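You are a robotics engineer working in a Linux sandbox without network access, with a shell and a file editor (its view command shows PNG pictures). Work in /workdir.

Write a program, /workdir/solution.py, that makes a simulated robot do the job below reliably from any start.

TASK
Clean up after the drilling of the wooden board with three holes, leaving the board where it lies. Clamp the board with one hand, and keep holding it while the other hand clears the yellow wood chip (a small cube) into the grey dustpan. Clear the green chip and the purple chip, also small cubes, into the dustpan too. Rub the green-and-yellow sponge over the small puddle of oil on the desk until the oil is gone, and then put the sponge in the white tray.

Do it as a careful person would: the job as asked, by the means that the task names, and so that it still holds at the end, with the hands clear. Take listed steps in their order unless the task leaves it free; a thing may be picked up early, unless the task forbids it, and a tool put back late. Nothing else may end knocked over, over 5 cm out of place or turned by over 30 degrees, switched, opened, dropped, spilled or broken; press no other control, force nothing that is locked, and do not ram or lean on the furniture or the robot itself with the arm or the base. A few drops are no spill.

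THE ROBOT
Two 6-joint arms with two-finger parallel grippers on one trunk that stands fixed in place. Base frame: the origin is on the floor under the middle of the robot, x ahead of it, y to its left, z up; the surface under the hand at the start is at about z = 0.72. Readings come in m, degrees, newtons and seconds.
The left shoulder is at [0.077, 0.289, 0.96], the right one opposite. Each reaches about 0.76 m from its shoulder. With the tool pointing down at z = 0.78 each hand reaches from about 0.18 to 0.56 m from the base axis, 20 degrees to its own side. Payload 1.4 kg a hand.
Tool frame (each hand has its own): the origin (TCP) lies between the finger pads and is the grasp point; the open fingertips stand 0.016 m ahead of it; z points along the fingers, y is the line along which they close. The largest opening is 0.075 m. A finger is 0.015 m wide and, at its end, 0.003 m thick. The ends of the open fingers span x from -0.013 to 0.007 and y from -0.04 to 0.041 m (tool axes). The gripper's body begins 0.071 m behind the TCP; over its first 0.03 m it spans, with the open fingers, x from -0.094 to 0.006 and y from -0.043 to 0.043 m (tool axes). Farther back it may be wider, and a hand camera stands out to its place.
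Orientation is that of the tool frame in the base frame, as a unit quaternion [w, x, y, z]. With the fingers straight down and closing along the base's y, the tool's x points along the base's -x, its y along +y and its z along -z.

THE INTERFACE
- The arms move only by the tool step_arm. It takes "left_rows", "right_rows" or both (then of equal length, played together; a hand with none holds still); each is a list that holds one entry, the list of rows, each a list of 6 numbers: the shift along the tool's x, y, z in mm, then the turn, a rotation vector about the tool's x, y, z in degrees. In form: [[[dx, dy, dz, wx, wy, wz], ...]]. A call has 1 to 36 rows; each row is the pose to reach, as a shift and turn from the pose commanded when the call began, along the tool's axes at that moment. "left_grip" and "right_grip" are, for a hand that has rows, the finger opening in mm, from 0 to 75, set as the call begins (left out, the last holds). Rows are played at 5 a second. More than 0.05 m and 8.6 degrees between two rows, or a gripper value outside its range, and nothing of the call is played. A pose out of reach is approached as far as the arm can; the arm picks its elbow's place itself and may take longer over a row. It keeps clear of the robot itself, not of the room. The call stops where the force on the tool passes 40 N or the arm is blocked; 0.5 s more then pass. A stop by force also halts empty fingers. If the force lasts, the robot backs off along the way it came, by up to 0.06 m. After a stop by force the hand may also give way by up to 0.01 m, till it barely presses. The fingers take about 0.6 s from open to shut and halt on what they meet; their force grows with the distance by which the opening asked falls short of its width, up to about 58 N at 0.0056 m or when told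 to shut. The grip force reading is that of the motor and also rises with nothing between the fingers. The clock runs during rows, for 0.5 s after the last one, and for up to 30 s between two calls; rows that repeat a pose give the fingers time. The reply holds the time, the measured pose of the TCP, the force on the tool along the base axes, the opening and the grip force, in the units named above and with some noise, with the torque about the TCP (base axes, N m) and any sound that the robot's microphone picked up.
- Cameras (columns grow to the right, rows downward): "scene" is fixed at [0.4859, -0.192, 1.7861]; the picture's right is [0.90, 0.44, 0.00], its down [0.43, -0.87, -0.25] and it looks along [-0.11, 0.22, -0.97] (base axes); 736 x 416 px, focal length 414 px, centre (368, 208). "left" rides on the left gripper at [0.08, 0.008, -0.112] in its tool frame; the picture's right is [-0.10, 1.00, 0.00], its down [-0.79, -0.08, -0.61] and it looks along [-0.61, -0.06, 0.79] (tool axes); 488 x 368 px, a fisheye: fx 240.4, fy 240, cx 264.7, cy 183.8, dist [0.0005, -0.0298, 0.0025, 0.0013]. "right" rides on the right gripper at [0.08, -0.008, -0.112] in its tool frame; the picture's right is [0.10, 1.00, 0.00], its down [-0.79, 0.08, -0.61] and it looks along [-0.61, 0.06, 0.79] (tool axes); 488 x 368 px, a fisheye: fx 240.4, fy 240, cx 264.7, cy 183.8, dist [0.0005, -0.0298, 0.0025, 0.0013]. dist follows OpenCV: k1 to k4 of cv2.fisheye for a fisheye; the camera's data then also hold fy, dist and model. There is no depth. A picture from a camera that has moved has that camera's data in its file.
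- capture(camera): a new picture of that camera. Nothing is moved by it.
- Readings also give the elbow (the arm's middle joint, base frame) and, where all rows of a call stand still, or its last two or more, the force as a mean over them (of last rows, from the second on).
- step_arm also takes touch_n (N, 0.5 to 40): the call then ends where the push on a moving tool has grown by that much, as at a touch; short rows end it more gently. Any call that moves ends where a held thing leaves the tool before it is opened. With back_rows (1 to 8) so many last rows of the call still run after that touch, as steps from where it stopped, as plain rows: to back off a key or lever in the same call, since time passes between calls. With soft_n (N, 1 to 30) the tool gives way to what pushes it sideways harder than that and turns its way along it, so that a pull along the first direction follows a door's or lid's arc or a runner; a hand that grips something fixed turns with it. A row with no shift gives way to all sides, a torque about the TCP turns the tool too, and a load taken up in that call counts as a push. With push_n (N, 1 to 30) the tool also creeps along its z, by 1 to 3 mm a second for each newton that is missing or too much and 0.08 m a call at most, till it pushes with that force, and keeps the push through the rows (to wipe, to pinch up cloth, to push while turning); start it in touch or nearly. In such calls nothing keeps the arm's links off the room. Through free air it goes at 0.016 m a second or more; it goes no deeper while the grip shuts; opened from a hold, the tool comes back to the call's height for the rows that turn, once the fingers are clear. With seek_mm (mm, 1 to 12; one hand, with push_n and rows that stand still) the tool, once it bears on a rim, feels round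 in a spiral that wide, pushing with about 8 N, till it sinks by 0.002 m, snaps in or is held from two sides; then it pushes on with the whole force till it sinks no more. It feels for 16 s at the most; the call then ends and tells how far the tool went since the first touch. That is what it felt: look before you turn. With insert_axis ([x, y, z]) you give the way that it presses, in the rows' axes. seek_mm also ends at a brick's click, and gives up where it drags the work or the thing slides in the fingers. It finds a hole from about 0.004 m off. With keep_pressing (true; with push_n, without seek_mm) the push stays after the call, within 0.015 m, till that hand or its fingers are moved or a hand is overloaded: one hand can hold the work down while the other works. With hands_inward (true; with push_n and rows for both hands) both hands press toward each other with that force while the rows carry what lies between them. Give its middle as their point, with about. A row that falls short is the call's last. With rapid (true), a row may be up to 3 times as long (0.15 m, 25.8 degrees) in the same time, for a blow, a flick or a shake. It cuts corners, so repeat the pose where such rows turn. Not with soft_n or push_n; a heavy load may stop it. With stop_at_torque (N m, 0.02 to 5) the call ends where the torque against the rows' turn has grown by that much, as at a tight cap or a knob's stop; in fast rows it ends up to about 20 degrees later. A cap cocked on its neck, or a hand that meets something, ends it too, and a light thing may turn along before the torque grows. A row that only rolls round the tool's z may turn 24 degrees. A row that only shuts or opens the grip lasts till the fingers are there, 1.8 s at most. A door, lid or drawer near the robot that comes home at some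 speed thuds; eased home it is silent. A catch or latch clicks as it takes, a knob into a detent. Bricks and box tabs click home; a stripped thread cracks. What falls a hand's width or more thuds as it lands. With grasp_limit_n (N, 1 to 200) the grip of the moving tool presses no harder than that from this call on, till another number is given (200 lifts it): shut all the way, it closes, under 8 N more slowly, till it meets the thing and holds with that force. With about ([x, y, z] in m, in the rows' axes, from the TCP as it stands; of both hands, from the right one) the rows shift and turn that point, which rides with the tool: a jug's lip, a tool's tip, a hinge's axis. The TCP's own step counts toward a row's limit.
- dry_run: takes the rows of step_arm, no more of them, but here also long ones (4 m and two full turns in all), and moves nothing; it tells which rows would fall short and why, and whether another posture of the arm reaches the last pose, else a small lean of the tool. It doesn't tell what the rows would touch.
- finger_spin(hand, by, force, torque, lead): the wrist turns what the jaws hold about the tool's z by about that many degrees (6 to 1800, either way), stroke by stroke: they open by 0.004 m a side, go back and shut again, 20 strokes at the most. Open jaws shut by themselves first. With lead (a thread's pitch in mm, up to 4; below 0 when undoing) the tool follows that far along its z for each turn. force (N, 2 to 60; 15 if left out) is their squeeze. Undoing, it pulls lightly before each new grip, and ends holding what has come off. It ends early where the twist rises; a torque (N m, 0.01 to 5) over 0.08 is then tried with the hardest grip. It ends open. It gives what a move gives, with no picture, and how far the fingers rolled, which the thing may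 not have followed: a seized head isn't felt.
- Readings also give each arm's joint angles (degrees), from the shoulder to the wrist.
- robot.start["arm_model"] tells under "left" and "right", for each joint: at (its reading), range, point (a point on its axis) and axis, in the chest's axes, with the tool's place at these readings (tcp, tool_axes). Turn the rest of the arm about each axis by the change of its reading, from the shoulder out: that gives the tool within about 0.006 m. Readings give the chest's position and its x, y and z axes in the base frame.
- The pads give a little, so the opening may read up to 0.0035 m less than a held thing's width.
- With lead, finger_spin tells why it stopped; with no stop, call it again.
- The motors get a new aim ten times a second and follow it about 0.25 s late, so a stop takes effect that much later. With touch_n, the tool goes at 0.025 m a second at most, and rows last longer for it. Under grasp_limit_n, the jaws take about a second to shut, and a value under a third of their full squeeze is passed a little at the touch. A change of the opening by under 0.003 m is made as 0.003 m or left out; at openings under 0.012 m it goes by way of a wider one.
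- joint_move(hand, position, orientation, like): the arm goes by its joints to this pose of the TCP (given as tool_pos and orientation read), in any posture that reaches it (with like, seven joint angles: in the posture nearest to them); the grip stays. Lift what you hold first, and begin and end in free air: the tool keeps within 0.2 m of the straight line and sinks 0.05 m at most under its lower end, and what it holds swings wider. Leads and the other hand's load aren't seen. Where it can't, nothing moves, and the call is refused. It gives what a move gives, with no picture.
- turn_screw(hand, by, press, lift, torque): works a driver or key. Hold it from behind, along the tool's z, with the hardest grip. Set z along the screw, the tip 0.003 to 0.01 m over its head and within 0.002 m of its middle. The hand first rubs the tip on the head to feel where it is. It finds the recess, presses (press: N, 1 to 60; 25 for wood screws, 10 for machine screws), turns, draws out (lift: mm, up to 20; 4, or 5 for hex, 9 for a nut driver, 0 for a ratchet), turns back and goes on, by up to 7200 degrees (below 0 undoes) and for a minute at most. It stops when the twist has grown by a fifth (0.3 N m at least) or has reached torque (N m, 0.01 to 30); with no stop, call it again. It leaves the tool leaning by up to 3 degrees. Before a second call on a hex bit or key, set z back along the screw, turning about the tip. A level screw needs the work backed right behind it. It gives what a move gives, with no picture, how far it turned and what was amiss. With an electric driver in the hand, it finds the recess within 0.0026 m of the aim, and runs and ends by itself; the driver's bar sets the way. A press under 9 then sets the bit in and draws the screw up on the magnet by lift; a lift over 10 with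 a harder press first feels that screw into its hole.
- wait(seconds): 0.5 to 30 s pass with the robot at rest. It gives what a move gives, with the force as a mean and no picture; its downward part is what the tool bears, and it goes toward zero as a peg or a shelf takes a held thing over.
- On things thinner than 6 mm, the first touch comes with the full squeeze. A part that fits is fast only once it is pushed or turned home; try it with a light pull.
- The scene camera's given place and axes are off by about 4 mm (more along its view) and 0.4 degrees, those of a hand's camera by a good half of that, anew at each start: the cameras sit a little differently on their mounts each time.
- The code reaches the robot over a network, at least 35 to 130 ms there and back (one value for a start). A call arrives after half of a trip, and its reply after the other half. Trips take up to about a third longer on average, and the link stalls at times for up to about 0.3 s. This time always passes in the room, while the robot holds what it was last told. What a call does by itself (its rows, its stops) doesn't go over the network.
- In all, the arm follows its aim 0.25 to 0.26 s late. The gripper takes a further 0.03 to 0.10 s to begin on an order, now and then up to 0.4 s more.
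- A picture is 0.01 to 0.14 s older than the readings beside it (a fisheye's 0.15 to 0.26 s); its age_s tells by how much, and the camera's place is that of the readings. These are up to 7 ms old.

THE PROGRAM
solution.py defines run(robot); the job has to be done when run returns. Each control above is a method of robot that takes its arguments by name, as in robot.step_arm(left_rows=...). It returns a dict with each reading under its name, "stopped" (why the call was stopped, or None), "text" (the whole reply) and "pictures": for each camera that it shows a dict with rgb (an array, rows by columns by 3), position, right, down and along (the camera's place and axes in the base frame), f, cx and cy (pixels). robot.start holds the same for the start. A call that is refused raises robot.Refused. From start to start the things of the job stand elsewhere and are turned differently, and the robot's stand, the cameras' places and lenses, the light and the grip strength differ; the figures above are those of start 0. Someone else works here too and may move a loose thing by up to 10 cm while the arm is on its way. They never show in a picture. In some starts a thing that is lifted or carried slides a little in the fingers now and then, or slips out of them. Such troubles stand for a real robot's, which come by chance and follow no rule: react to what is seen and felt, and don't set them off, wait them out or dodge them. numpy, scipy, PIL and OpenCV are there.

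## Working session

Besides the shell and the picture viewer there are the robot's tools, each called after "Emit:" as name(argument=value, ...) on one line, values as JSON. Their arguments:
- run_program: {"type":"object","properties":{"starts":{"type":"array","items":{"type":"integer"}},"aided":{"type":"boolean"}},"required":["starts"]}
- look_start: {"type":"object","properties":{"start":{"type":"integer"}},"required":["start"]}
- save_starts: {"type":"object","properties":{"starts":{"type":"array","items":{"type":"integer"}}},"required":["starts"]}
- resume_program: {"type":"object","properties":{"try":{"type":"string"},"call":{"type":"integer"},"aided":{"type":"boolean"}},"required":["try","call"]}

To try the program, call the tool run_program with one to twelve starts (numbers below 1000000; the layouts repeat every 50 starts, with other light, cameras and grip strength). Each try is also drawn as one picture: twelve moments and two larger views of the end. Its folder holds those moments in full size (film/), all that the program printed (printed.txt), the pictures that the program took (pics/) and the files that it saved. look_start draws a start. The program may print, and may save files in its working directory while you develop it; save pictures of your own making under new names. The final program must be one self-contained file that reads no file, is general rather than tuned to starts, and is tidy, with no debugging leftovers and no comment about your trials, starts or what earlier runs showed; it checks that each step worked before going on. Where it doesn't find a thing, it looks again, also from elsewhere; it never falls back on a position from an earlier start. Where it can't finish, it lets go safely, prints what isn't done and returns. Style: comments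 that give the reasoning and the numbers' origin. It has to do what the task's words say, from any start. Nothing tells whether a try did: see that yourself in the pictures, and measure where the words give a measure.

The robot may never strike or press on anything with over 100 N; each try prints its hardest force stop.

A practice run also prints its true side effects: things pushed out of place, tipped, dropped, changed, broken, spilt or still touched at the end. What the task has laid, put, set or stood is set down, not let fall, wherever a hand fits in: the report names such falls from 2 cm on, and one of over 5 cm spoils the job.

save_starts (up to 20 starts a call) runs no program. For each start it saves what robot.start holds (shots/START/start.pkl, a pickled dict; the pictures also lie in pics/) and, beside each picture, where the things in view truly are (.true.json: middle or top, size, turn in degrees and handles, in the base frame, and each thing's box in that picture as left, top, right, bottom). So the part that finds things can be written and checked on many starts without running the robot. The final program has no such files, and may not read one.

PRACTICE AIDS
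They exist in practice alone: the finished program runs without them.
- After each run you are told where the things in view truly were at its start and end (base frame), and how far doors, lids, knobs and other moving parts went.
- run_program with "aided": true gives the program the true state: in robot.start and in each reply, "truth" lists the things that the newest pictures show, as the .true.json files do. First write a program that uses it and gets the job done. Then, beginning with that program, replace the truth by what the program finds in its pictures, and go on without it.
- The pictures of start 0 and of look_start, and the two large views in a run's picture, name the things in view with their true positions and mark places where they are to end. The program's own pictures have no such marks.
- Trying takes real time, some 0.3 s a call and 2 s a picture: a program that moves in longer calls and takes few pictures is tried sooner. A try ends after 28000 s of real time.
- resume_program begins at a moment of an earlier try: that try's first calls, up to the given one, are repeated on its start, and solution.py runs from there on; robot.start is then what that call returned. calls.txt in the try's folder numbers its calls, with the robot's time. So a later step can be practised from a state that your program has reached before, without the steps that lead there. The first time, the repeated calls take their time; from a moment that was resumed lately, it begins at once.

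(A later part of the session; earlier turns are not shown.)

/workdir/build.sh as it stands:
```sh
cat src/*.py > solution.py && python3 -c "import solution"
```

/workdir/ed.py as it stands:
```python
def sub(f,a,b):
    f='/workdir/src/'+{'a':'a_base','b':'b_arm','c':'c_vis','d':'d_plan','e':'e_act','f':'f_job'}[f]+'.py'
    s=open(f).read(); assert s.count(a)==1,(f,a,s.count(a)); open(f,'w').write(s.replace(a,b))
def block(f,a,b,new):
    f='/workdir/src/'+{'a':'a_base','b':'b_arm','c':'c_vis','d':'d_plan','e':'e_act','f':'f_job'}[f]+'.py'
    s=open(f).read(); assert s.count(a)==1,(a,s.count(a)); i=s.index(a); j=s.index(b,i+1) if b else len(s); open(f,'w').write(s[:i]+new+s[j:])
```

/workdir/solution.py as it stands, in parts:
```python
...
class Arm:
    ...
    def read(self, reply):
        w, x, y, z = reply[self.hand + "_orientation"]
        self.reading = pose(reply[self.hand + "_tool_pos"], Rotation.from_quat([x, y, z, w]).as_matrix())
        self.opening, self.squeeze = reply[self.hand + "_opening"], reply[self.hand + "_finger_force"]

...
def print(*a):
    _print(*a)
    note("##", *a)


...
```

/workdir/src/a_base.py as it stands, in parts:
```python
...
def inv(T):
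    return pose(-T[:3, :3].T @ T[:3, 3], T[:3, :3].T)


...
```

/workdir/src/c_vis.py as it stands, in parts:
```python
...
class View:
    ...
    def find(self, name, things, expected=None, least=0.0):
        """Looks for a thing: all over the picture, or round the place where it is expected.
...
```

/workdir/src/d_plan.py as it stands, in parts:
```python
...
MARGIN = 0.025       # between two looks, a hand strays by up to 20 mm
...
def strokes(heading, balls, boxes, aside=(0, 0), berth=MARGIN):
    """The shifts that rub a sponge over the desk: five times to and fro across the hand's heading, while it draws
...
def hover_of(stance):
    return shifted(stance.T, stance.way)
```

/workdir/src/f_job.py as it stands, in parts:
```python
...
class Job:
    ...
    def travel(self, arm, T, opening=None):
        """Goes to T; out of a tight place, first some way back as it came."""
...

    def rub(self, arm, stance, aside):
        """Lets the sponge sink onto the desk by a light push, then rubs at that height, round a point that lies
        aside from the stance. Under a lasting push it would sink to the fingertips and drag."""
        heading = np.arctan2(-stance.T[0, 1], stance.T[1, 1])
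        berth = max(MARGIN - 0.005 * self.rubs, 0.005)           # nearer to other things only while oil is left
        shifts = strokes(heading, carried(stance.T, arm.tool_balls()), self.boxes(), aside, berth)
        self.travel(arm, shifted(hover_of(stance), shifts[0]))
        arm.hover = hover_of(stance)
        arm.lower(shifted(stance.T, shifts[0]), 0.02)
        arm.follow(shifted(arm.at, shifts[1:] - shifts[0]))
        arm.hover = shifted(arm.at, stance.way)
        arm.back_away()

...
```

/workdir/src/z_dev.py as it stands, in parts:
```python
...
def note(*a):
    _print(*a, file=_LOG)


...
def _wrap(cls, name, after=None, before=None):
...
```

```bash
cd /workdir; cat src/[a-f]*.py > solution.py; grep -n "MARGIN =" src/*.py; cat t91.py; cat oilcheck.py; ls runs | tail -5
```

```text
src/d_plan.py:17:MARGIN = 0.025       # between two looks, a hand strays by up to 20 mm
import glob,re,sys,numpy as np
for d in sorted(sum([glob.glob(f'runs/{r}_*') for r in sys.argv[1:]],[])):
    try: L=open(d+'/log.txt').read().split('\n')
    except: continue
    last={};stage='';out=[]
    for l in L:
        m=re.match(r'plan \w+ (\w+)',l)
        if m: stage=m.group(1)
        if l.startswith('survey'):
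            for k,x,y,z,a in re.findall(r'(boa|pan|tra)\((\S+) (\S+) (\S+) (\S+)\)',l):
                p=np.array([x,y,a],float)
                if k in last:
                    dd=np.hypot(*(p-last[k])[:2])*1000;da=(p[2]-last[k][2]+90)%180-90
                    if dd>5.5 or abs(da)>3.5: out.append(f'{k}@{stage} {dd:.0f}mm {da:.0f}d')
                last[k]=p
    if out: print(d[5:],out)
    globals().setdefault('n',[0])[0]+=1
print(n)
"""oilcheck.py run_number : first and last scene picture round the puddle, and the last hand view"""
import sys,glob
for f in ('a_base','b_arm','c_vis','d_plan'): exec(open(f'src/{f}.py').read())
exec(open('dev.py').read())
ims=[]
for d in sorted(sum([glob.glob(f'runs/{r}*') for r in sys.argv[1:]],[])):
    n=int(d.split('start')[1]);fs=sorted(glob.glob(d+'/pics/*scene.png'))
    v=View(loadpic(fs[1]));th=true_things(n);o=v.oil(th)
    if o is None: o=pickle.load(open("oiltruth.pkl","rb"))[n%50];print("oil unseen",n)
    c=o;u,w=v.project([*c,DESK]).astype(int)
    for f in (fs[1],fs[-1]):
        im=np.ascontiguousarray(cv2.resize(loadpic(f)['rgb'][max(w-28,0):w+28,max(u-32,0):u+32],(160,140),interpolation=cv2.INTER_CUBIC))
        cv2.putText(im,str(n),(2,12),0,0.45,(255,0,0));ims.append(im)
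mont(ims,'v/oil.png',8,1)
062_start915
062_start918
062_start929
062_start932
062_start936
```

```bash
cd /workdir; export OMP_NUM_THREADS=1 OPENBLAS_NUM_THREADS=1; python - <<'E'
from ed import *
block('f','    def rub(self, arm, stance, aside):','        shifts = strokes(heading','''    def take_bearings(self, arm):
        """Over the oil, which the held sponge hides, gets the arm's error from the nearer of the board and the tray.
        Tells whether one of them was plainly seen, and no farther off than the arm strays."""
        view = arm.view()
        names = [name for name in ("board", "tray") if name in self.things]
        for name in sorted(names, key=lambda name: np.linalg.norm(self.things[name][:2] - self.puddle)):
            found = view.find(name, self.things, self.things[name], least=2.2)
            if found:
                off = (found[1] @ inv(arm.mount) - view.tool)[:3, 3] - (found[0] - self.things[name])[:3]
                if np.linalg.norm(off) < 0.03:
                    arm.error = arm.errors["oil"] = arm.error + off
                    return True
        return False

    def rub(self, arm, stance, aside):
        """Lets the sponge sink onto the desk by a light push, then rubs at that height, round a point that lies
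        aside from the stance. Under a lasting push it would sink to the fingertips and drag."""
        self.travel(arm, hover_of(stance))
        berth = 0.015 if self.take_bearings(arm) else MARGIN
        berth = max(berth - 0.005 * self.rubs, 0.005)            # nearer to other things with each rub
        heading = np.arctan2(-stance.T[0, 1], stance.T[1, 1])
''')
E
cat >> src/z_dev.py <<'E'
_wrap(Job, "take_bearings", lambda j, out, arm: note("bearings", out, (1000 * arm.error).round()))
E
sh build.sh; grep -n "def rub" -A16 src/f_job.py
```

```text
423:    def rub(self, arm, stance, aside):
424-        """Lets the sponge sink onto the desk by a light push, then rubs at that height, round a point that lies
425-        aside from the stance. Under a lasting push it would sink to the fingertips and drag."""
426-        self.travel(arm, hover_of(stance))
427-        berth = 0.015 if self.take_bearings(arm) else MARGIN
428-        berth = max(berth - 0.005 * self.rubs, 0.005)            # nearer to other things with each rub
429-        heading = np.arctan2(-stance.T[0, 1], stance.T[1, 1])
430-        shifts = strokes(heading, carried(stance.T, arm.tool_balls()), self.boxes(), aside, berth)
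431-        self.travel(arm, shifted(hover_of(stance), shifts[0]))
432-        arm.hover = hover_of(stance)
433-        arm.lower(shifted(stance.T, shifts[0]), 0.02)
434-        arm.follow(shifted(arm.at, shifts[1:] - shifts[0]))
435-        arm.hover = shifted(arm.at, stance.way)
436-        arm.back_away()
437-
438-    def oil_left(self, arm, stance):
439-        """Takes the sponge out of the scene camera's way, and gives the points of oil that this sees. The edge of
```

Emit:
run_program(starts=[915,865,859,898,879,868,876,882])

```text
start 915: the program ran to its end; ended at 249 s after 132 calls; force stops 0; side effects: none; picture: runs/063_start915/film.png
truly, at the start (base frame, m): fitting board middle [0.449, -0.043, 0.733], turned -176.0 degrees; yellow block middle [0.444, 0.027, 0.761], turned -131.0 degrees; dustpan top [0.379, 0.223, 0.725], turned 175.0 degrees; green block middle [0.332, 0.031, 0.735], turned 94.0 degrees; purple block middle [0.553, -0.016, 0.735], turned 8.0 degrees; sponge middle [0.513, -0.224, 0.736]; tray top [0.311, -0.234, 0.724], turned 86.0 degrees; sorting tray middle [0.311, -0.234, 0.736], turned 86.0 degrees; dustpan middle [0.417, 0.22, 0.752], turned 175.0 degrees
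truly, at the end (base frame, m): fitting board middle [0.45, -0.043, 0.733], turned -176.0 degrees; yellow block middle [0.383, 0.224, 0.739], turned -149.0 degrees; dustpan top [0.379, 0.223, 0.725], turned 175.0 degrees; green block middle [0.385, 0.281, 0.739], turned -121.0 degrees; purple block middle [0.401, 0.154, 0.738], turned -1.0 degrees; sponge middle [0.316, -0.22, 0.74]; tray top [0.311, -0.234, 0.724], turned 86.0 degrees; USB cable middle [0.26, 0.66, 0.722]; sorting tray middle [0.311, -0.234, 0.736], turned 86.0 degrees; dustpan middle [0.417, 0.22, 0.752], turned 175.0 degrees; ream of paper middle [0.57, 0.57, 0.746], turned 170.0 degrees
The job is done.

start 865: the program ran to its end; ended at 235 s after 130 calls; force stops 0; side effects: none; picture: runs/063_start865/film.png
truly, at the start (base frame, m): fitting board middle [0.449, -0.043, 0.733], turned -176.0 degrees; yellow block middle [0.444, 0.027, 0.761], turned -131.0 degrees; dustpan top [0.379, 0.223, 0.725], turned 175.0 degrees; green block middle [0.332, 0.031, 0.735], turned 94.0 degrees; purple block middle [0.553, -0.016, 0.735], turned 8.0 degrees; sponge middle [0.513, -0.224, 0.736]; tray top [0.311, -0.234, 0.724], turned 86.0 degrees; sorting tray middle [0.311, -0.234, 0.736], turned 86.0 degrees; dustpan middle [0.417, 0.22, 0.752], turned 175.0 degrees
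truly, at the end (base frame, m): fitting board middle [0.45, -0.043, 0.733], turned -177.0 degrees; yellow block middle [0.381, 0.221, 0.739], turned -105.0 degrees; dustpan top [0.379, 0.223, 0.725], turned 175.0 degrees; green block middle [0.387, 0.293, 0.739], turned 105.0 degrees; purple block middle [0.376, 0.165, 0.739], turned -75.0 degrees; sponge middle [0.316, -0.219, 0.74]; tray top [0.311, -0.234, 0.724], turned 86.0 degrees; USB cable middle [0.261, 0.66, 0.722]; sorting tray middle [0.311, -0.234, 0.736], turned 86.0 degrees; dustpan middle [0.417, 0.22, 0.752], turned 175.0 degrees; ream of paper middle [0.57, 0.57, 0.746], turned 170.0 degrees
The job is done.

start 859: the program ran to its end; ended at 240 s after 124 calls; force stops 0; side effects: none; picture: runs/063_start859/film.png
truly, at the start (base frame, m): fitting board middle [0.471, -0.027, 0.733], turned -175.0 degrees; yellow block middle [0.464, 0.042, 0.761], turned -130.0 degrees; dustpan top [0.444, 0.229, 0.725], turned -175.0 degrees; green block middle [0.359, 0.028, 0.735], turned -122.0 degrees; purple block middle [0.608, -0.009, 0.735], turned 25.0 degrees; sponge middle [0.558, -0.206, 0.736]; tray top [0.282, -0.241, 0.724], turned 41.0 degrees; sorting tray middle [0.282, -0.241, 0.736], turned 41.0 degrees; dustpan middle [0.482, 0.232, 0.752], turned -175.0 degrees
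truly, at the end (base frame, m): fitting board middle [0.47, -0.027, 0.733], turned -175.0 degrees; yellow block middle [0.445, 0.231, 0.739], turned -75.0 degrees; dustpan top [0.446, 0.23, 0.725], turned -175.0 degrees; green block middle [0.44, 0.291, 0.739], turned 59.0 degrees; purple block middle [0.45, 0.175, 0.739], turned 47.0 degrees; sponge middle [0.278, -0.244, 0.74]; tray top [0.282, -0.241, 0.724], turned 41.0 degrees; USB cable middle [0.261, 0.66, 0.722]; USB cable connector middle [0.266, 0.67, 0.723], turned 0.0 degrees; sorting tray middle [0.282, -0.241, 0.736], turned 41.0 degrees; dustpan middle [0.483, 0.234, 0.752], turned -175.0 degrees; ream of paper middle [0.57, 0.57, 0.746], turned 170.0 degrees
The job is done.

start 898: the program ran to its end; ended at 240 s after 131 calls; force stops 0; side effects: none; picture: runs/063_start898/film.png
truly, at the start (base frame, m): fitting board middle [0.529, -0.102, 0.733], turned -89.0 degrees; yellow block middle [0.459, -0.103, 0.761], turned -44.0 degrees; dustpan top [0.454, 0.268, 0.725], turned -5.0 degrees; green block middle [0.3, 0.022, 0.735], turned -32.0 degrees; purple block middle [0.579, -0.01, 0.735], turned 176.0 degrees; sponge middle [0.512, -0.318, 0.736]; tray top [0.324, -0.253, 0.724], turned -60.0 degrees; sorting tray middle [0.324, -0.253, 0.736], turned -60.0 degrees; dustpan middle [0.416, 0.271, 0.752], turned -5.0 degrees
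truly, at the end (base frame, m): fitting board middle [0.529, -0.102, 0.733], turned -89.0 degrees; yellow block middle [0.462, 0.27, 0.739], turned -32.0 degrees; dustpan top [0.463, 0.269, 0.725], turned -5.0 degrees; green block middle [0.473, 0.342, 0.739], turned 15.0 degrees; purple block middle [0.454, 0.205, 0.739], turned -121.0 degrees; sponge middle [0.327, -0.253, 0.74]; tray top [0.324, -0.253, 0.724], turned -60.0 degrees; sorting tray middle [0.324, -0.253, 0.736], turned -60.0 degrees; USB cable middle [0.311, 0.66, 0.722]; USB cable connector middle [0.316, 0.67, 0.723], turned 0.0 degrees; dustpan middle [0.425, 0.272, 0.752], turned -5.0 degrees; USB cable connector middle [0.257, 0.718, 0.723], turned 180.0 degrees; ream of paper middle [0.62, 0.57, 0.746], turned 170.0 degrees
truly, parts that move: top black filing cabinet drawer slides from 0 (shut) to 415 (open) mm: 0 at the start, 0 to 0 on the way, 0 at the end
The job is done.

start 879: the program ran to its end; ended at 270 s after 145 calls; force stops 0; side effects: none; picture: runs/063_start879/film.png
truly, at the start (base frame, m): fitting board middle [0.519, 0.033, 0.733], turned 95.0 degrees; yellow block middle [0.589, 0.039, 0.761], turned 140.0 degrees; dustpan top [0.511, 0.278, 0.725], turned -12.0 degrees; green block middle [0.335, 0.068, 0.735], turned -56.0 degrees; purple block middle [0.547, -0.058, 0.735], turned -63.0 degrees; sponge middle [0.608, -0.197, 0.736]; tray top [0.344, -0.243, 0.724], turned -175.0 degrees; sorting tray middle [0.344, -0.243, 0.736], turned -175.0 degrees; dustpan middle [0.474, 0.286, 0.752], turned -12.0 degrees
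truly, at the end (base frame, m): fitting board middle [0.52, 0.033, 0.733], turned 95.0 degrees; yellow block middle [0.528, 0.274, 0.739], turned -152.0 degrees; dustpan top [0.52, 0.275, 0.725], turned -13.0 degrees; green block middle [0.537, 0.347, 0.739], turned -180.0 degrees; purple block middle [0.508, 0.222, 0.739], turned -90.0 degrees; sponge middle [0.344, -0.244, 0.74]; tray top [0.345, -0.243, 0.724], turned -175.0 degrees; sorting tray middle [0.345, -0.243, 0.736], turned -175.0 degrees; USB cable middle [0.311, 0.71, 0.722]; USB cable connector middle [0.316, 0.72, 0.723], turned 0.0 degrees; USB cable connector middle [0.257, 0.768, 0.723], turned 180.0 degrees; dustpan middle [0.483, 0.283, 0.752], turned -13.0 degrees; ream of paper middle [0.62, 0.62, 0.746], turned 170.0 degrees
truly, parts that move: pedestal top drawer slides from 0 (shut) to 400 (open) mm: 0 at the start, 0 to 0 on the way, 0 at the end; top black filing cabinet drawer slides from 0 (shut) to 415 (open) mm: 0 at the start, 0 to 0 on the way, 0 at the end
The job is done.

start 868: the program ran to its end; ended at 254 s after 132 calls; force stops 0; side effects: none; picture: runs/063_start868/film.png
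truly, at the start (base frame, m): fitting board middle [0.539, -0.042, 0.733], turned -80.0 degrees; yellow block middle [0.47, -0.055, 0.761], turned -35.0 degrees; dustpan top [0.444, 0.281, 0.725], turned 4.0 degrees; green block middle [0.451, 0.071, 0.735], turned -122.0 degrees; purple block middle [0.679, 0.173, 0.735], turned 82.0 degrees; sponge middle [0.573, -0.185, 0.736]; tray top [0.332, -0.19, 0.724], turned -26.0 degrees; sorting tray middle [0.332, -0.19, 0.736], turned -26.0 degrees; dustpan middle [0.406, 0.279, 0.752], turned 4.0 degrees
truly, at the end (base frame, m): fitting board middle [0.538, -0.043, 0.733], turned -80.0 degrees; yellow block middle [0.439, 0.285, 0.739], turned -30.0 degrees; dustpan top [0.445, 0.281, 0.725], turned 4.0 degrees; green block middle [0.438, 0.352, 0.739], turned 104.0 degrees; purple block middle [0.453, 0.226, 0.739], turned -1.0 degrees; sponge middle [0.333, -0.194, 0.74]; tray top [0.332, -0.19, 0.724], turned -26.0 degrees; dustpan middle [0.407, 0.279, 0.752], turned 4.0 degrees; sorting tray middle [0.332, -0.19, 0.736], turned -26.0 degrees; ream of paper middle [0.62, 0.62, 0.746], turned 170.0 degrees
truly, parts that move: top black filing cabinet drawer slides from 0 (shut) to 415 (open) mm: 0 at the start, 0 to 0 on the way, 0 at the end
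The job is done.

start 876: the program ran to its end; ended at 257 s after 131 calls; force stops 0; side effects: none; picture: runs/063_start876/film.png
truly, at the start (base frame, m): fitting board middle [0.544, -0.066, 0.733], turned 98.0 degrees; yellow block middle [0.613, -0.056, 0.761], turned 143.0 degrees; dustpan top [0.589, 0.227, 0.725], turned -25.0 degrees; green block middle [0.359, 0.027, 0.735], turned -175.0 degrees; purple block middle [0.596, 0.026, 0.735], turned -103.0 degrees; sponge middle [0.517, -0.215, 0.736]; tray top [0.376, -0.238, 0.724], turned 103.0 degrees; sorting tray middle [0.376, -0.238, 0.736], turned 103.0 degrees; dustpan middle [0.555, 0.243, 0.752], turned -25.0 degrees
truly, at the end (base frame, m): fitting board middle [0.544, -0.066, 0.733], turned 98.0 degrees; yellow block middle [0.593, 0.229, 0.739], turned 118.0 degrees; dustpan top [0.593, 0.226, 0.725], turned -26.0 degrees; green block middle [0.563, 0.169, 0.739], turned -46.0 degrees; purple block middle [0.599, 0.286, 0.739], turned -30.0 degrees; sponge middle [0.375, -0.242, 0.74]; tray top [0.376, -0.238, 0.724], turned 103.0 degrees; USB cable middle [0.311, 0.66, 0.722]; USB cable connector middle [0.316, 0.67, 0.723], turned 0.0 degrees; sorting tray middle [0.376, -0.238, 0.736], turned 103.0 degrees; USB cable connector middle [0.257, 0.718, 0.723], turned 180.0 degrees; ream of paper middle [0.62, 0.57, 0.746], turned 170.0 degrees
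The job is done.

start 882: the program ran to its end; ended at 279 s after 141 calls; force stops 0; side effects: none; picture: runs/063_start882/film.png
truly, at the start (base frame, m): fitting board middle [0.521, -0.103, 0.733], turned 99.0 degrees; yellow block middle [0.59, -0.093, 0.761], turned 144.0 degrees; dustpan top [0.518, 0.236, 0.725], turned 168.0 degrees; green block middle [0.389, 0.024, 0.735], turned 97.0 degrees; purple block middle [0.593, -0.022, 0.735], turned 90.0 degrees; sponge middle [0.615, -0.275, 0.736]; tray top [0.358, -0.288, 0.724], turned -2.0 degrees; dustpan middle [0.555, 0.228, 0.752], turned 168.0 degrees; sorting tray middle [0.358, -0.288, 0.736], turned -2.0 degrees
truly, at the end (base frame, m): fitting board middle [0.522, -0.102, 0.733], turned 99.0 degrees; yellow block middle [0.522, 0.241, 0.739], turned 88.0 degrees; dustpan top [0.518, 0.236, 0.725], turned 168.0 degrees; green block middle [0.507, 0.178, 0.739], turned 119.0 degrees; purple block middle [0.532, 0.294, 0.739], turned 135.0 degrees; sponge middle [0.358, -0.283, 0.74]; tray top [0.358, -0.288, 0.724], turned -2.0 degrees; sorting tray middle [0.358, -0.288, 0.736], turned -2.0 degrees; USB cable middle [0.311, 0.66, 0.722]; USB cable connector middle [0.316, 0.67, 0.723], turned 0.0 degrees; USB cable connector middle [0.257, 0.718, 0.723], turned 180.0 degrees; dustpan middle [0.555, 0.228, 0.752], turned 168.0 degrees; ream of paper middle [0.62, 0.57, 0.746], turned 170.0 degrees
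truly, parts that move: pedestal top drawer slides from 0 (shut) to 400 (open) mm: 0 at the start, 0 to 0 on the way, 0 at the end; top black filing cabinet drawer slides from 0 (shut) to 415 (open) mm: 0 at the start, 0 to 0 on the way, 0 at the end
The job is done.
```

```bash
cd /workdir; export OMP_NUM_THREADS=1 OPENBLAS_NUM_THREADS=1; for d in runs/063_*; do echo $d; grep -E "^bearings|^oil|^##" $d/log.txt | tr '\n' ';'; echo; done; python t91.py 063; python oilcheck.py 063
```

```text
runs/063_start859
bearings True [-12.  -1.   2.];oil 0 open 1.00 0;bearings True [-12.  -3.   2.];oil 0 open 1.00 0;## The job is done.;
runs/063_start865
bearings True [ 6. 12.  0.];oil 0 open 1.00 0;bearings True [ 4. 13.  0.];oil 0 open 1.00 0;## The job is done.;
runs/063_start868
bearings True [ 2. 10.  8.];oil 0 open 1.00 0;bearings True [1. 9. 9.];oil 0 open 1.00 0;## The job is done.;
runs/063_start876
bearings True [-3.  0. -0.];oil 0 open 1.00 0;bearings True [-4.  1. -1.];oil 0 open 1.00 0;## The job is done.;
runs/063_start879
bearings True [-4.  3.  0.];oil 0 open 1.00 0;bearings True [-3.  4.  0.];oil 0 open 1.00 0;## The job is done.;
runs/063_start882
bearings True [8. 8. 2.];oil 0 open 1.00 0;bearings True [7. 8. 1.];oil 0 open 1.00 0;## The job is done.;
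runs/063_start898
bearings True [ 4. -8. -0.];oil 0 open 1.00 0;bearings True [ 3. -7. -2.];oil 0 open 1.00 0;## The job is done.;
runs/063_start915
bearings True [ 6. 17.  4.];oil 0 open 1.00 0;bearings True [ 4. 21.  4.];oil 0 open 1.00 0;## The job is done.;
063_start879 ['pan@green 7mm -1d']
[8]
```

View /workdir/v/oil.png

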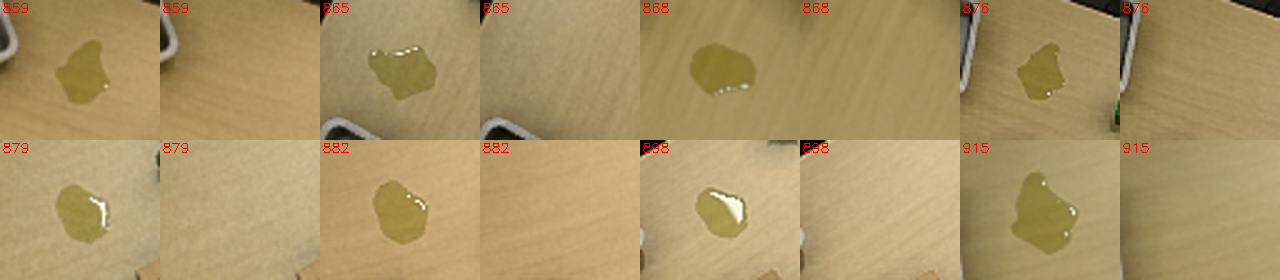

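```bash
cd /workdir; cp -r src old/src_063; cat devsrc/trouble.py; cat src/*.py devsrc/trouble.py > solution.py
```

```text
# ---- DEV ONLY: emulated troubles
_T = {}


def _setup(robot):
    rng = np.random.default_rng(int(np.asarray(robot.start["pictures"]["scene"]["rgb"]).sum()))
    _T.update(rng=rng, move=list(rng.choice(["board", "green", "purple", "sponge", "pan", "tray"], 2, replace=False)),
              slip=list(rng.choice(["yellow", "green", "purple", "sponge"], 2, replace=False, p=[.3, .15, .15, .4])), skip=int(rng.integers(0, 4)))
    print("TROUBLE plan", _T["move"], _T["slip"])


def _corrupt(job, name):
    if name not in _T["move"] or name not in job.things:
        return
    _T["move"].remove(name)
    rng = _T["rng"]
    rest = {k: v for k, v in job.things.items() if k != name and not (name == "board" and k == "yellow") and not (name == "pan" and v[2] > DESK)}
    for _ in range(200):
        a = rng.random() * 6.283
        d = np.r_[rng.uniform(0.03, 0.1) * np.array([np.cos(a), np.sin(a)]), 0, rng.normal() * 0.2]
        p = job.things[name] + d
        pts = np.linspace(HULL[name][:, None], HULL[name][None], 6).reshape(-1, 3) * [1, 1, 0]
        if distances(np.c_[apply(placed(p), pts), np.zeros(len(pts))], boxes_of(rest) + list(job.clutter)).min() > 0.025 \
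                and 0.3 < p[0] < 0.62 and -0.32 < p[1] < 0.33:
            M = placed(p) @ inv(placed(job.things[name]))
            for k in set(job.things) - set(rest):
                job.things[k] = np.r_[apply(M, job.things[k][:3])[:2], job.things[k][2], job.things[k][3] + d[3]]
            print("TROUBLE moved", name, d.round(3))
            return


def _before_choose(job, name, *a):
    _corrupt(job, "board" if name == "yellow" else name)
    if name in CHIPS and _T["rng"].random() < 0.5:
        _corrupt(job, "pan")


_wrap(Job, "choose", None, _before_choose)
_wrap(Job, "stow_sponge", None, lambda job: _corrupt(job, "tray"))
_follow = Arm.follow


def _slipping(arm, poses, opening=None, gain=1.0):
    import sys
    if arm.load in _T["slip"] and sys._getframe(1).f_code.co_name == "travel" and len(poses) > 3:
        if arm.load == "sponge" and _T["skip"] > 0:
            _T["skip"] -= 1
        else:
            _T["slip"].remove(arm.load)
            k = int(_T["rng"].integers(1, len(poses) - 1))
            _follow(arm, poses[:k], opening, gain)
            print("TROUBLE slip", arm.load, arm.at[:3, 3].round(3))
            arm.step(np.zeros((3, 6)), 0.075 if arm.load == "sponge" else 0.045)
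            arm.step(np.zeros((3, 6)), ACROSS if arm.load == "sponge" else 0.0)
            poses = poses[k:]
    return _follow(arm, poses, opening, gain)


Arm.follow = _slipping


def run(robot):
    _setup(robot)
    Job(_Robot(robot)).run()
```

Emit:
run_program(starts=[950,951,952,953,954,955,956,957])

```text
start 950: the program ran to its end; ended at 335 s after 177 calls; force stops 0; side effects: none; picture: runs/064_start950/film.png
truly, at the start (base frame, m): fitting board middle [0.551, -0.111, 0.733], turned 114.0 degrees; yellow block middle [0.615, -0.082, 0.761], turned 159.0 degrees; dustpan top [0.487, 0.274, 0.725], turned -8.0 degrees; green block middle [0.287, 0.014, 0.735], turned 118.0 degrees; purple block middle [0.643, 0.032, 0.735], turned 80.0 degrees; sponge middle [0.528, -0.28, 0.736]; tray top [0.348, -0.279, 0.724], turned 75.0 degrees; sorting tray middle [0.348, -0.279, 0.736], turned 75.0 degrees; dustpan middle [0.45, 0.279, 0.752], turned -8.0 degrees
truly, at the end (base frame, m): fitting board middle [0.552, -0.111, 0.733], turned 114.0 degrees; yellow block middle [0.49, 0.261, 0.739], turned -103.0 degrees; dustpan top [0.497, 0.271, 0.725], turned -8.0 degrees; green block middle [0.5, 0.324, 0.739], turned 121.0 degrees; purple block middle [0.483, 0.202, 0.739], turned 150.0 degrees; sponge middle [0.349, -0.277, 0.74]; tray top [0.348, -0.279, 0.724], turned 75.0 degrees; USB cable middle [0.311, 0.66, 0.722]; sorting tray middle [0.348, -0.279, 0.736], turned 75.0 degrees; USB cable connector middle [0.316, 0.67, 0.723], turned 0.0 degrees; USB cable connector middle [0.257, 0.718, 0.723], turned 180.0 degrees; dustpan middle [0.46, 0.277, 0.752], turned -8.0 degrees; ream of paper middle [0.62,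 0.57, 0.746], turned 170.0 degrees
truly, parts that move: top black filing cabinet drawer slides from 0 (shut) to 415 (open) mm: 0 at the start, 0 to 0 on the way, 0 at the end
TROUBLE plan [np.str_('pan'), np.str_('tray')] [np.str_('yellow'), np.str_('sponge')]
TROUBLE slip yellow [0.624 0.049 0.837]
Setback: the left hand has lost the yellow
TROUBLE moved pan [-0.054  0.024  0.    -0.208]
Setback: the pan has been moved
TROUBLE slip sponge [0.362 0.002 0.823]
Setback: the right hand has lost the sponge
TROUBLE moved tray [ 0.028  0.026  0.    -0.144]
Setback: the tray has been moved
The job is done.

start 951: the program ran to its end; ended at 392 s after 201 calls; force stops 0; side effects: none; picture: runs/064_start951/film.png
truly, at the start (base frame, m): fitting board middle [0.48, 0.01, 0.733], turned 180.0 degrees; yellow block middle [0.48, 0.08, 0.761], turned -135.0 degrees; dustpan top [0.525, 0.286, 0.725], turned -164.0 degrees; green block middle [0.387, 0.086, 0.735], turned 26.0 degrees; purple block middle [0.548, 0.071, 0.735], turned -125.0 degrees; sponge middle [0.593, -0.066, 0.736]; tray top [0.309, -0.205, 0.724], turned -94.0 degrees; sorting tray middle [0.309, -0.205, 0.736], turned -94.0 degrees; dustpan middle [0.562, 0.297, 0.752], turned -164.0 degrees
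truly, at the end (base frame, m): fitting board middle [0.48, 0.01, 0.733], turned 180.0 degrees; yellow block middle [0.533, 0.285, 0.739], turned -75.0 degrees; dustpan top [0.525, 0.286, 0.725], turned -164.0 degrees; green block middle [0.51, 0.354, 0.739], turned 0.0 degrees; purple block middle [0.547, 0.228, 0.739], turned -164.0 degrees; sponge middle [0.309, -0.209, 0.74]; tray top [0.309, -0.205, 0.724], turned -94.0 degrees; sorting tray middle [0.309, -0.205, 0.736], turned -94.0 degrees; dustpan middle [0.562, 0.297, 0.752], turned -164.0 degrees; ream of paper middle [0.62, 0.62, 0.746], turned 170.0 degrees
TROUBLE plan [np.str_('purple'), np.str_('board')] [np.str_('sponge'), np.str_('purple')]
TROUBLE moved board [-0.038 -0.061  0.     0.173]
Setback: the board has been moved
TROUBLE moved purple [ 0.04  -0.039  0.    -0.025]
Setback: the purple has been moved
TROUBLE slip purple [0.537 0.163 0.853]
Setback: the left hand has lost the purple
Setback: the left hand doesn't see the purple
TROUBLE slip sponge [ 0.409 -0.046  0.824]
Setback: the right hand has lost the sponge
The job is done.

start 952: the program ran to its end; ended at 472 s after 227 calls; force stops 0; side effects: none; picture: runs/064_start952/film.png
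truly, at the start (base frame, m): fitting board middle [0.499, -0.118, 0.733], turned -28.0 degrees; yellow block middle [0.466, -0.18, 0.761], turned 17.0 degrees; dustpan top [0.611, 0.159, 0.725], turned 0.0 degrees; green block middle [0.303, -0.041, 0.735], turned -114.0 degrees; purple block middle [0.606, -0.088, 0.735], turned 68.0 degrees; sponge middle [0.57, -0.378, 0.736]; tray top [0.334, -0.315, 0.724], turned 91.0 degrees; sorting tray middle [0.334, -0.315, 0.736], turned 91.0 degrees; dustpan middle [0.573, 0.158, 0.752], turned 0.0 degrees
truly, at the end (base frame, m): fitting board middle [0.497, -0.118, 0.733], turned -28.0 degrees; yellow block middle [0.61, 0.157, 0.739], turned 0.0 degrees; dustpan top [0.612, 0.159, 0.725], turned 0.0 degrees; green block middle [0.618, 0.228, 0.739], turned 14.0 degrees; purple block middle [0.597, 0.08, 0.739], turned 134.0 degrees; sponge middle [0.336, -0.312, 0.74]; tray top [0.334, -0.315, 0.724], turned 91.0 degrees; USB cable middle [0.311, 0.61, 0.722]; sorting tray middle [0.334, -0.315, 0.736], turned 91.0 degrees; USB cable connector middle [0.316, 0.62, 0.723], turned 0.0 degrees; ream of paper middle [0.62, 0.52, 0.746], turned 170.0 degrees
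truly, parts that move: top black filing cabinet drawer slides from 0 (shut) to 415 (open) mm: 0 at the start, 0 to 0 on the way, 0 at the end
TROUBLE plan [np.str_('green'), np.str_('pan')] [np.str_('sponge'), np.str_('yellow')]
TROUBLE moved pan [0.006 0.056 0.    0.014]
Setback: the right hand doesn't see the board
Setback: as the left hand sees the yellow, it can't get there this way
TROUBLE slip yellow [0.572 0.016 0.857]
Setback: the left hand has lost the yellow
TROUBLE moved green [0.028 0.081 0.    0.406]
Setback: the green has been moved
TROUBLE slip sponge [ 0.405 -0.078  0.825]
Setback: the right hand has lost the sponge
The job is done.

start 953: the program ran to its end; ended at 371 s after 187 calls; force stops 0; side effects: none; picture: runs/064_start953/film.png
truly, at the start (base frame, m): fitting board middle [0.487, -0.059, 0.733], turned 16.0 degrees; yellow block middle [0.506, -0.127, 0.761], turned 61.0 degrees; dustpan top [0.526, 0.278, 0.725], turned 9.0 degrees; green block middle [0.275, 0.072, 0.735], turned 88.0 degrees; purple block middle [0.636, -0.042, 0.735], turned 93.0 degrees; sponge middle [0.5, -0.302, 0.736]; tray top [0.323, -0.269, 0.724], turned -149.0 degrees; sorting tray middle [0.323, -0.269, 0.736], turned -149.0 degrees; dustpan middle [0.489, 0.272, 0.752], turned 9.0 degrees
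truly, at the end (base frame, m): fitting board middle [0.487, -0.059, 0.733], turned 16.0 degrees; yellow block middle [0.526, 0.278, 0.739], turned 133.0 degrees; dustpan top [0.532, 0.279, 0.725], turned 8.0 degrees; green block middle [0.54, 0.22, 0.739], turned 89.0 degrees; purple block middle [0.522, 0.349, 0.739], turned -172.0 degrees; sponge middle [0.321, -0.268, 0.74]; tray top [0.323, -0.269, 0.724], turned -149.0 degrees; USB cable middle [0.311, 0.66, 0.722]; sorting tray middle [0.323, -0.269, 0.736], turned -149.0 degrees; USB cable connector middle [0.316, 0.67, 0.723], turned 0.0 degrees; USB cable connector middle [0.257, 0.718, 0.723], turned 180.0 degrees; dustpan middle [0.495, 0.274, 0.752], turned 8.0 degrees; ream of paper middle [0.62, 0.57, 0.746], turned 170.0 degrees
truly, parts that move: top black filing cabinet drawer slides from 0 (shut) to 415 (open) mm: 0 at the start, 0 to 0 on the way, 0 at the end
TROUBLE plan [np.str_('sponge'), np.str_('tray')] [np.str_('purple'), np.str_('sponge')]
TROUBLE slip purple [ 0.551 -0.043  0.816]
Setback: the right hand has lost the purple
TROUBLE moved sponge [ 0.075 -0.012  0.     0.385]
Setback: the sponge has been moved
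TROUBLE slip sponge [ 0.487 -0.116  0.827]
Setback: the right hand has lost the sponge
TROUBLE moved tray [0.034 0.05  0.    0.015]
Setback: the tray has been moved
The job is done.

start 954: the program ran to its end; ended at 400 s after 201 calls; force stops 0; side effects: none; picture: runs/064_start954/film.png
truly, at the start (base frame, m): fitting board middle [0.481, 0.057, 0.733], turned -81.0 degrees; yellow block middle [0.412, 0.046, 0.761], turned -36.0 degrees; dustpan top [0.548, 0.325, 0.725], turned 179.0 degrees; green block middle [0.269, 0.084, 0.735], turned -35.0 degrees; purple block middle [0.647, 0.106, 0.735], turned -110.0 degrees; sponge middle [0.542, -0.134, 0.736]; tray top [0.283, -0.216, 0.724], turned 84.0 degrees; sorting tray middle [0.283, -0.216, 0.736], turned 84.0 degrees; dustpan middle [0.586, 0.324, 0.752], turned 179.0 degrees; eraser middle [0.7, 0.0, 0.726], turned -180.0 degrees
truly, at the end (base frame, m): fitting board middle [0.479, 0.056, 0.733], turned -81.0 degrees; yellow block middle [0.549, 0.326, 0.739], turned 14.0 degrees; dustpan top [0.55, 0.325, 0.725], turned 179.0 degrees; green block middle [0.553, 0.395, 0.739], turned 14.0 degrees; purple block middle [0.539, 0.259, 0.739], turned -91.0 degrees; sponge middle [0.267, -0.214, 0.74]; tray top [0.283, -0.216, 0.724], turned 84.0 degrees; USB cable middle [0.26, 0.71, 0.722]; sorting tray middle [0.283, -0.216, 0.736], turned 84.0 degrees; dustpan middle [0.588, 0.324, 0.752], turned 179.0 degrees; ream of paper middle [0.57, 0.62, 0.746], turned 170.0 degrees
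truly, parts that move: top black filing cabinet drawer slides from 0 (shut) to 415 (open) mm: 0 at the start, 0 to 0 on the way, 0 at the end
TROUBLE plan [np.str_('purple'), np.str_('green')] [np.str_('yellow'), np.str_('sponge')]
Setback: the hand on the board is in the way
TROUBLE slip yellow [0.409 0.047 0.886]
Setback: the left hand has lost the yellow
TROUBLE moved green [ 0.056 -0.023  0.     0.007]
Setback: the green has been moved
TROUBLE moved purple [-0.053  0.035  0.     0.122]
Setback: the purple has been moved
TROUBLE slip sponge [ 0.378 -0.023  0.822]
Setback: the right hand has lost the sponge
Setback: the right hand doesn't see the sponge
The job is done.

start 955: the program ran to its end; ended at 390 s after 213 calls; force stops 0; side effects: none; picture: runs/064_start955/film.png
truly, at the start (base frame, m): fitting board middle [0.48, -0.04, 0.733], turned 180.0 degrees; yellow block middle [0.48, 0.03, 0.761], turned -135.0 degrees; dustpan top [0.462, 0.221, 0.725], turned -3.0 degrees; green block middle [0.328, 0.015, 0.735], turned 45.0 degrees; purple block middle [0.581, -0.089, 0.735], turned 159.0 degrees; sponge middle [0.534, -0.305, 0.736]; tray top [0.354, -0.264, 0.724], turned -115.0 degrees; sorting tray middle [0.354, -0.264, 0.736], turned -115.0 degrees; dustpan middle [0.424, 0.223, 0.752], turned -3.0 degrees
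truly, at the end (base frame, m): fitting board middle [0.48, -0.041, 0.733], turned -180.0 degrees; yellow block middle [0.462, 0.22, 0.739], turned -14.0 degrees; dustpan top [0.463, 0.219, 0.725], turned -3.0 degrees; green block middle [0.469, 0.151, 0.739], turned -32.0 degrees; purple block middle [0.466, 0.279, 0.739], turned -105.0 degrees; sponge middle [0.36, -0.265, 0.74]; tray top [0.354, -0.264, 0.724], turned -115.0 degrees; USB cable middle [0.311, 0.66, 0.722]; USB cable connector middle [0.316, 0.67, 0.723], turned 0.0 degrees; sorting tray middle [0.354, -0.264, 0.736], turned -115.0 degrees; dustpan middle [0.425, 0.221, 0.752], turned -3.0 degrees; ream of paper middle [0.62, 0.57, 0.746], turned 170.0 degrees
truly, parts that move: top black filing cabinet drawer slides from 0 (shut) to 415 (open) mm: 0 at the start, 0 to 0 on the way, 0 at the end
TROUBLE plan [np.str_('sponge'), np.str_('tray')] [np.str_('sponge'), np.str_('purple')]
Setback: the pan has been moved
TROUBLE slip purple [0.55  0.012 0.82 ]
Setback: the left hand has lost the purple
TROUBLE moved sponge [ 0.049  0.014  0.    -0.007]
Setback: the right hand doesn't see the sponge
TROUBLE slip sponge [ 0.393 -0.059  0.822]
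Setback: the right hand has lost the sponge
TROUBLE moved tray [0.072 0.005 0.    0.037]
Setback: the tray has been moved
The job is done.

start 956: the program ran to its end; ended at 633 s after 262 calls; force stops 0; side effects: purple block was dropped, not set down; picture: runs/064_start956/film.png
truly, at the start (base frame, m): fitting board middle [0.484, -0.173, 0.733], turned -17.0 degrees; yellow block middle [0.463, -0.24, 0.761], turned 28.0 degrees; dustpan top [0.515, 0.22, 0.725], turned -175.0 degrees; green block middle [0.45, 0.034, 0.735], turned 125.0 degrees; purple block middle [0.556, 0.041, 0.735], turned 91.0 degrees; sponge middle [0.487, -0.327, 0.736]; tray top [0.332, -0.264, 0.724], turned 77.0 degrees; sorting tray middle [0.332, -0.264, 0.736], turned 77.0 degrees; dustpan middle [0.553, 0.224, 0.752], turned -175.0 degrees
truly, at the end (base frame, m): fitting board middle [0.484, -0.172, 0.733], turned -18.0 degrees; yellow block middle [0.523, 0.224, 0.739], turned 24.0 degrees; dustpan top [0.518, 0.222, 0.725], turned -176.0 degrees; green block middle [0.487, 0.177, 0.739], turned 45.0 degrees; purple block middle [0.509, 0.292, 0.739], turned -4.0 degrees; sponge middle [0.336, -0.266, 0.74]; tray top [0.332, -0.264, 0.724], turned 77.0 degrees; sorting tray middle [0.332, -0.264, 0.736], turned 77.0 degrees; USB cable middle [0.311, 0.66, 0.722]; USB cable connector middle [0.316, 0.67, 0.723], turned 0.0 degrees; USB cable connector middle [0.257, 0.718, 0.723], turned 180.0 degrees; dustpan middle [0.556, 0.225, 0.752], turned -176.0 degrees; ream of paper middle [0.62, 0.57, 0.746], turned 170.0 degrees
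truly, parts that move: top black filing cabinet drawer slides from 0 (shut) to 415 (open) mm: 0 at the start, 0 to 0 on the way, 0 at the end
TROUBLE plan [np.str_('sponge'), np.str_('tray')] [np.str_('green'), np.str_('purple')]
Setback: the hand on the board is in the way
Setback: the yellow has been moved
Setback: as the left hand sees the yellow, it can't get there this way
Setback: the left hand has missed the yellow
TROUBLE slip green [0.468 0.056 0.837]
Setback: the left hand has lost the green
TROUBLE slip purple [0.518 0.258 0.873]
Setback: the left hand has lost the purple
TROUBLE moved sponge [0.067 0.012 0.    0.208]
Setback: the sponge has been moved
TROUBLE moved tray [-0.012 -0.045  0.    -0.067]
The job is done.

start 957: the program ran to its end; ended at 357 s after 177 calls; force stops 0; side effects: yellow block was dropped, not set down; picture: runs/064_start957/film.png
truly, at the start (base frame, m): fitting board middle [0.539, -0.066, 0.733], turned -83.0 degrees; yellow block middle [0.47, -0.075, 0.761], turned -38.0 degrees; dustpan top [0.584, 0.24, 0.725], turned 6.0 degrees; green block middle [0.328, 0.049, 0.735], turned 131.0 degrees; purple block middle [0.58, 0.057, 0.735], turned 134.0 degrees; sponge middle [0.576, -0.23, 0.736]; tray top [0.342, -0.24, 0.724], turned -25.0 degrees; sorting tray middle [0.342, -0.24, 0.736], turned -25.0 degrees; dustpan middle [0.547, 0.236, 0.752], turned 6.0 degrees
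truly, at the end (base frame, m): fitting board middle [0.538, -0.071, 0.733], turned -78.0 degrees; yellow block middle [0.564, 0.221, 0.739], turned 66.0 degrees; dustpan top [0.584, 0.24, 0.725], turned 6.0 degrees; green block middle [0.582, 0.287, 0.739], turned -120.0 degrees; purple block middle [0.616, 0.241, 0.739], turned -174.0 degrees; sponge middle [0.354, -0.24, 0.74]; tray top [0.342, -0.24, 0.724], turned -25.0 degrees; USB cable middle [0.311, 0.66, 0.722]; sorting tray middle [0.342, -0.24, 0.736], turned -25.0 degrees; ream of paper middle [0.62, 0.57, 0.746], turned 170.0 degrees
TROUBLE plan [np.str_('pan'), np.str_('green')] [np.str_('purple'), np.str_('yellow')]
TROUBLE moved pan [-0.073  0.009  0.     0.141]
Setback: as the left hand sees the yellow, it can't get there this way
TROUBLE slip yellow [0.579 0.233 0.859]
Setback: the left hand has lost the yellow
TROUBLE moved green [0.075 0.027 0.    0.14 ]
Setback: the green has been moved
TROUBLE slip purple [0.576 0.069 0.856]
Setback: the left hand has lost the purple
The job is done.
```

```bash
cd /workdir; cat src/[a-f]*.py > solution.py; for f in $(grep -L TROUBLE runs/*/printed.txt); do if grep -q -E "has lost|has been moved" $f; then echo "$(dirname $f | cut -c6-): $(grep -E 'has lost|has been moved' $f | sed 's/.*etback: //' | sort -u | tr '\n' ';')"; fi; done | tail -40; echo; grep -E "^##|^plan|^arrived|^sight|RECOVER" runs/064_start956/log.txt | head -60
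```

```text
022_start53: the board has been moved;the purple has been moved;the yellow has been moved;
022_start75: the yellow has been moved;
022_start78: the pan has been moved;
022_start85: the purple has been moved;the yellow has been moved;
023_start103: the right hand has lost the board;
023_start106: the left hand has lost the board;the yellow has been moved;
023_start125: the board has been moved;
025_start144: the left hand has lost the purple;
025_start162: the board has been moved;
029_start320: the yellow has been moved;
029_start322: the yellow has been moved;
029_start331: the yellow has been moved;
029_start349: the yellow has been moved;
030_start318: the board has been moved;
042_start556: the yellow has been moved;
042_start570: the yellow has been moved;
042_start575: the yellow has been moved;
046_start670: the yellow has been moved;
046_start675: the yellow has been moved;
049_start806: the yellow has been moved;
050_start823: the right hand has lost the sponge;
060_start839: the pan has been moved;

## TROUBLE plan [np.str_('sponge'), np.str_('tray')] [np.str_('green'), np.str_('purple')]
plan left yellow 10.8 4.6s pick 4.9 [ 0.452 -0.228  0.767] h-47 l60 c10 partner 0.9 [ 0.506 -0.084  0.751] h-17 l5 c10 gap 21
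sight board [4.2 8.6 0. ] -1.0 dz -2.4 tilt [-0.2  1.8] share 1.00
sight board [-3.6  0.9  0. ] 0.2 dz -0.7 tilt [-0.2  1.1] share 1.00
sight board [0.3 0.  0. ] -0.1 dz -1.6 tilt [-0.1  0.2] share 1.00
arrived board error [ -1. -10.  -5.]
plan left yellow inf 2.1s None None
## Setback: the hand on the board is in the way
RECOVER 1
plan left yellow 20.5 8.4s pick 8.8 [ 0.452 -0.227  0.765] h-47 l65 c10 partner 6.0 [ 0.524 -0.126  0.752] h+73 l15 c0 gap 18
plan left yellow 10.4 5.6s pick 4.9 [ 0.452 -0.228  0.767] h-47 l60 c10 partner 0.0 [ 0.506 -0.084  0.751] h-17 l5 c10 gap 16
plan left yellow 10.4 1.7s pick 4.9 [ 0.452 -0.228  0.767] h-47 l60 c10 partner 0.0 [ 0.509 -0.085  0.753] h-18 l8 c12 gap 16
sight yellow [  1.6 -26.3   0. ] 21.3 dz -24.6 tilt [2.1 1.7] share 0.88
## Setback: the yellow has been moved
RECOVER 2
plan left yellow 15.2 9.0s pick 9.6 [ 0.455 -0.252  0.765] h-55 l65 c10 partner 0.0 [ 0.506 -0.084  0.751] h-17 l5 c10 gap 19
plan left yellow inf 40.8s None None
plan left yellow 15.2 2.9s pick 9.6 [ 0.455 -0.252  0.765] h-55 l65 c10 partner 0.0 [ 0.509 -0.085  0.753] h-17 l8 c12 gap 19
sight yellow [-4.8 18.7  0. ] -6.4 dz -25.6 tilt [1.8 2.2] share 1.00
## Setback: as the left hand sees the yellow, it can't get there this way
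RECOVER 3
plan left yellow 22.1 8.5s pick 10.1 [ 0.449 -0.252  0.767] h-40 l65 c10 partner 6.1 [ 0.519 -0.143  0.752] h+73 l10 c0 gap 20
plan left yellow 16.7 17.3s pick 5.0 [ 0.452 -0.255  0.767] h-40 l60 c10 partner 6.1 [ 0.534 -0.094  0.768] h-23 l15 c14 gap 32
plan right yellow 20.3 4.5s pick 0.7 [ 0.461 -0.27   0.764] h+50 l45 c0 partner 6.0 [ 0.504 -0.081  0.752] h-17 l25 c-10 gap 114
plan right yellow 21.7 5.7s pick 0.5 [ 0.462 -0.27   0.772] h+50 l15 c0 partner 5.3 [ 0.49  -0.075  0.768] h-41 l28 c-24 gap 87
sight board [3.6 0.6 0. ] -1.9 dz 0.1 tilt [-0.6  1.9] share 1.00
sight board [-3.  -1.8  0. ] -0.2 dz -1.7 tilt [-0.2  1.2] share 1.00
sight board [-0.3  1.6  0. ] 0.2 dz -1.6 tilt [-0.1  0.2] share 1.00
arrived board error [ -1. -10.  -8.]
plan left yellow 15.3 1.5s pick 9.7 [ 0.452 -0.255  0.765] h-40 l65 c10 partner 0.0 [ 0.53  -0.098  0.76 ] h-24 l17 c15 gap 34
sight yellow [-18.    8.8   0. ] 9.7 dz -6.3 tilt [1.2 0.8] share 1.00
sight yellow [ 7.9 -4.   0. ] 16.5 dz 7.3 tilt [0.3 0. ] share 0.91
arrived yellow error [ 14. -14. -25.]
## Setback: the left hand has missed the yellow
RECOVER 4
plan left yellow inf 5.4s None None
plan left yellow 11.7 8.1s pick 5.3 [ 0.481 -0.227  0.771] h-68 l55 c-10 partner 0.9 [ 0.43  -0.263  0.764] h-50 l0 c50 gap 12
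plan right yellow 13.2 5.4s pick 0.6 [ 0.478 -0.251  0.768] h+30 l40 c0 partner 1.5 [ 0.505 -0.078  0.751] h-18 l26 c-20 gap 94
plan right yellow 9.4 6.5s pick 0.4 [ 0.48  -0.249  0.771] h+30 l20 c0 partner 0.2 [ 0.49  -0.073  0.768] h-41 l28 c-24 gap 67
sight board [  6.8 -23.7   0. ] -1.0 dz -0.4 tilt [0.1 2.1] share 1.00
sight board [-2.5 -0.5  0. ] 0.0 dz 1.9 tilt [1.1 1.3] share 1.00
arrived board error [  3.  17. -11.]
plan right yellow 9.2 4.4s pick 0.5 [ 0.478 -0.251  0.769] h+30 l35 c0 partner 0.0 [ 0.484 -0.065  0.757] h-42 l28 c-22 gap 85
sight yellow [ 7.9 -2.5  0. ] -4.3 dz -1.9 tilt [0.6 0.2] share 0.99
sight yellow [-4.9 -0.2  0. ] -2.5 dz -0.2 tilt [1.4 0.7] share 0.99
arrived yellow error [-4. -2. -6.]
sight yellow [4.9 3.6 0. ] 0.0 dz -5.9 tilt [0.  0.4] share 0.85
plan left yellow 1.1 4.8s pick 0.6 [ 0.31  -0.036  0.74 ] h-128 l25 c0 partner 0.5 [ 0.456 -0.26   0.752] h+72 l25 c0 gap 115
sight board [ 6.1 -4.4  0. ] -0.7 dz 8.2 tilt [0.7 0.8] share 0.97
sight board [-4.6 -1.8  0. ] -0.4 dz -0.9 tilt [0.3 1.3] share 0.97
sight board [1.  0.8 0. ] -0.1 dz -1.1 tilt [0.  0.7] share 1.00
arrived board error [-4. -4. -2.]
plan left yellow 1.4 0.1s pick 0.6 [ 0.31  -0.036  0.74 ] h-128 l25 c0 partner 0.0 [ 0.453 -0.26   0.752] h+71 l25 c-3 gap 112
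sight yellow [ 10.8 -45.1   0. ] -4.7 dz 22.8 tilt [-0.1  2.3] share 1.00
RECOVER 5
plan left yellow 1.4 4.9s pick 0.6 [ 0.302 -0.037  0.74 ] h-46 l25 c0 partner 0.0 [ 0.456 -0.26   0.752] h+72 l25 c0 gap 121
plan left yellow 1.4 0.1s pick 0.6 [ 0.302 -0.037  0.74 ] h-46 l25 c0 partner 0.0 [ 0.453 -0.26   0.752] h+71 l25 c-3 gap 121
sight yellow [ 13.4 -30.    0. ] 4.9 dz 17.1 tilt [-0.1 -0.2] share 1.00
sight yellow [-7.2  6.3  0. ] 1.0 dz -2.2 tilt [ 0.7 -0.1] share 1.00
arrived yellow error [  5.  25. -10.]
```

```bash
cd /workdir; grep -n -i -E "trial|practice|TODO|debug|earlier|layout|start [0-9]|truth|open\(|pickle|import |print\(" solution.py; python -m pyflakes solution.py 2>&1 | head; python - <<'E'
import ast,re
s=open('solution.py').read(); t=ast.parse(s)
names=[n.name for n in ast.walk(t) if isinstance(n,(ast.FunctionDef,ast.ClassDef))]+[x.id for n in t.body if isinstance(n,ast.Assign) for tt in n.targets for x in ast.walk(tt) if isinstance(x,ast.Name)]
print([n for n in names if len(re.findall(r'\b'+n+r'\b',s))<2 and not n.startswith('__')], len(s.split('\n')), max(map(len,s.split('\n'))))
E
```

```text
9:import collections
10:import itertools
12:import cv2
13:import numpy as np
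14:from scipy.spatial.transform import Rotation
1777:                    print("Setback:", why)
1793:                print("The job is done.")
1795:        print("Not done:", "; ".join(self.undone()) + ".")
python3.13: No module named pyflakes
[] 1800 157
```

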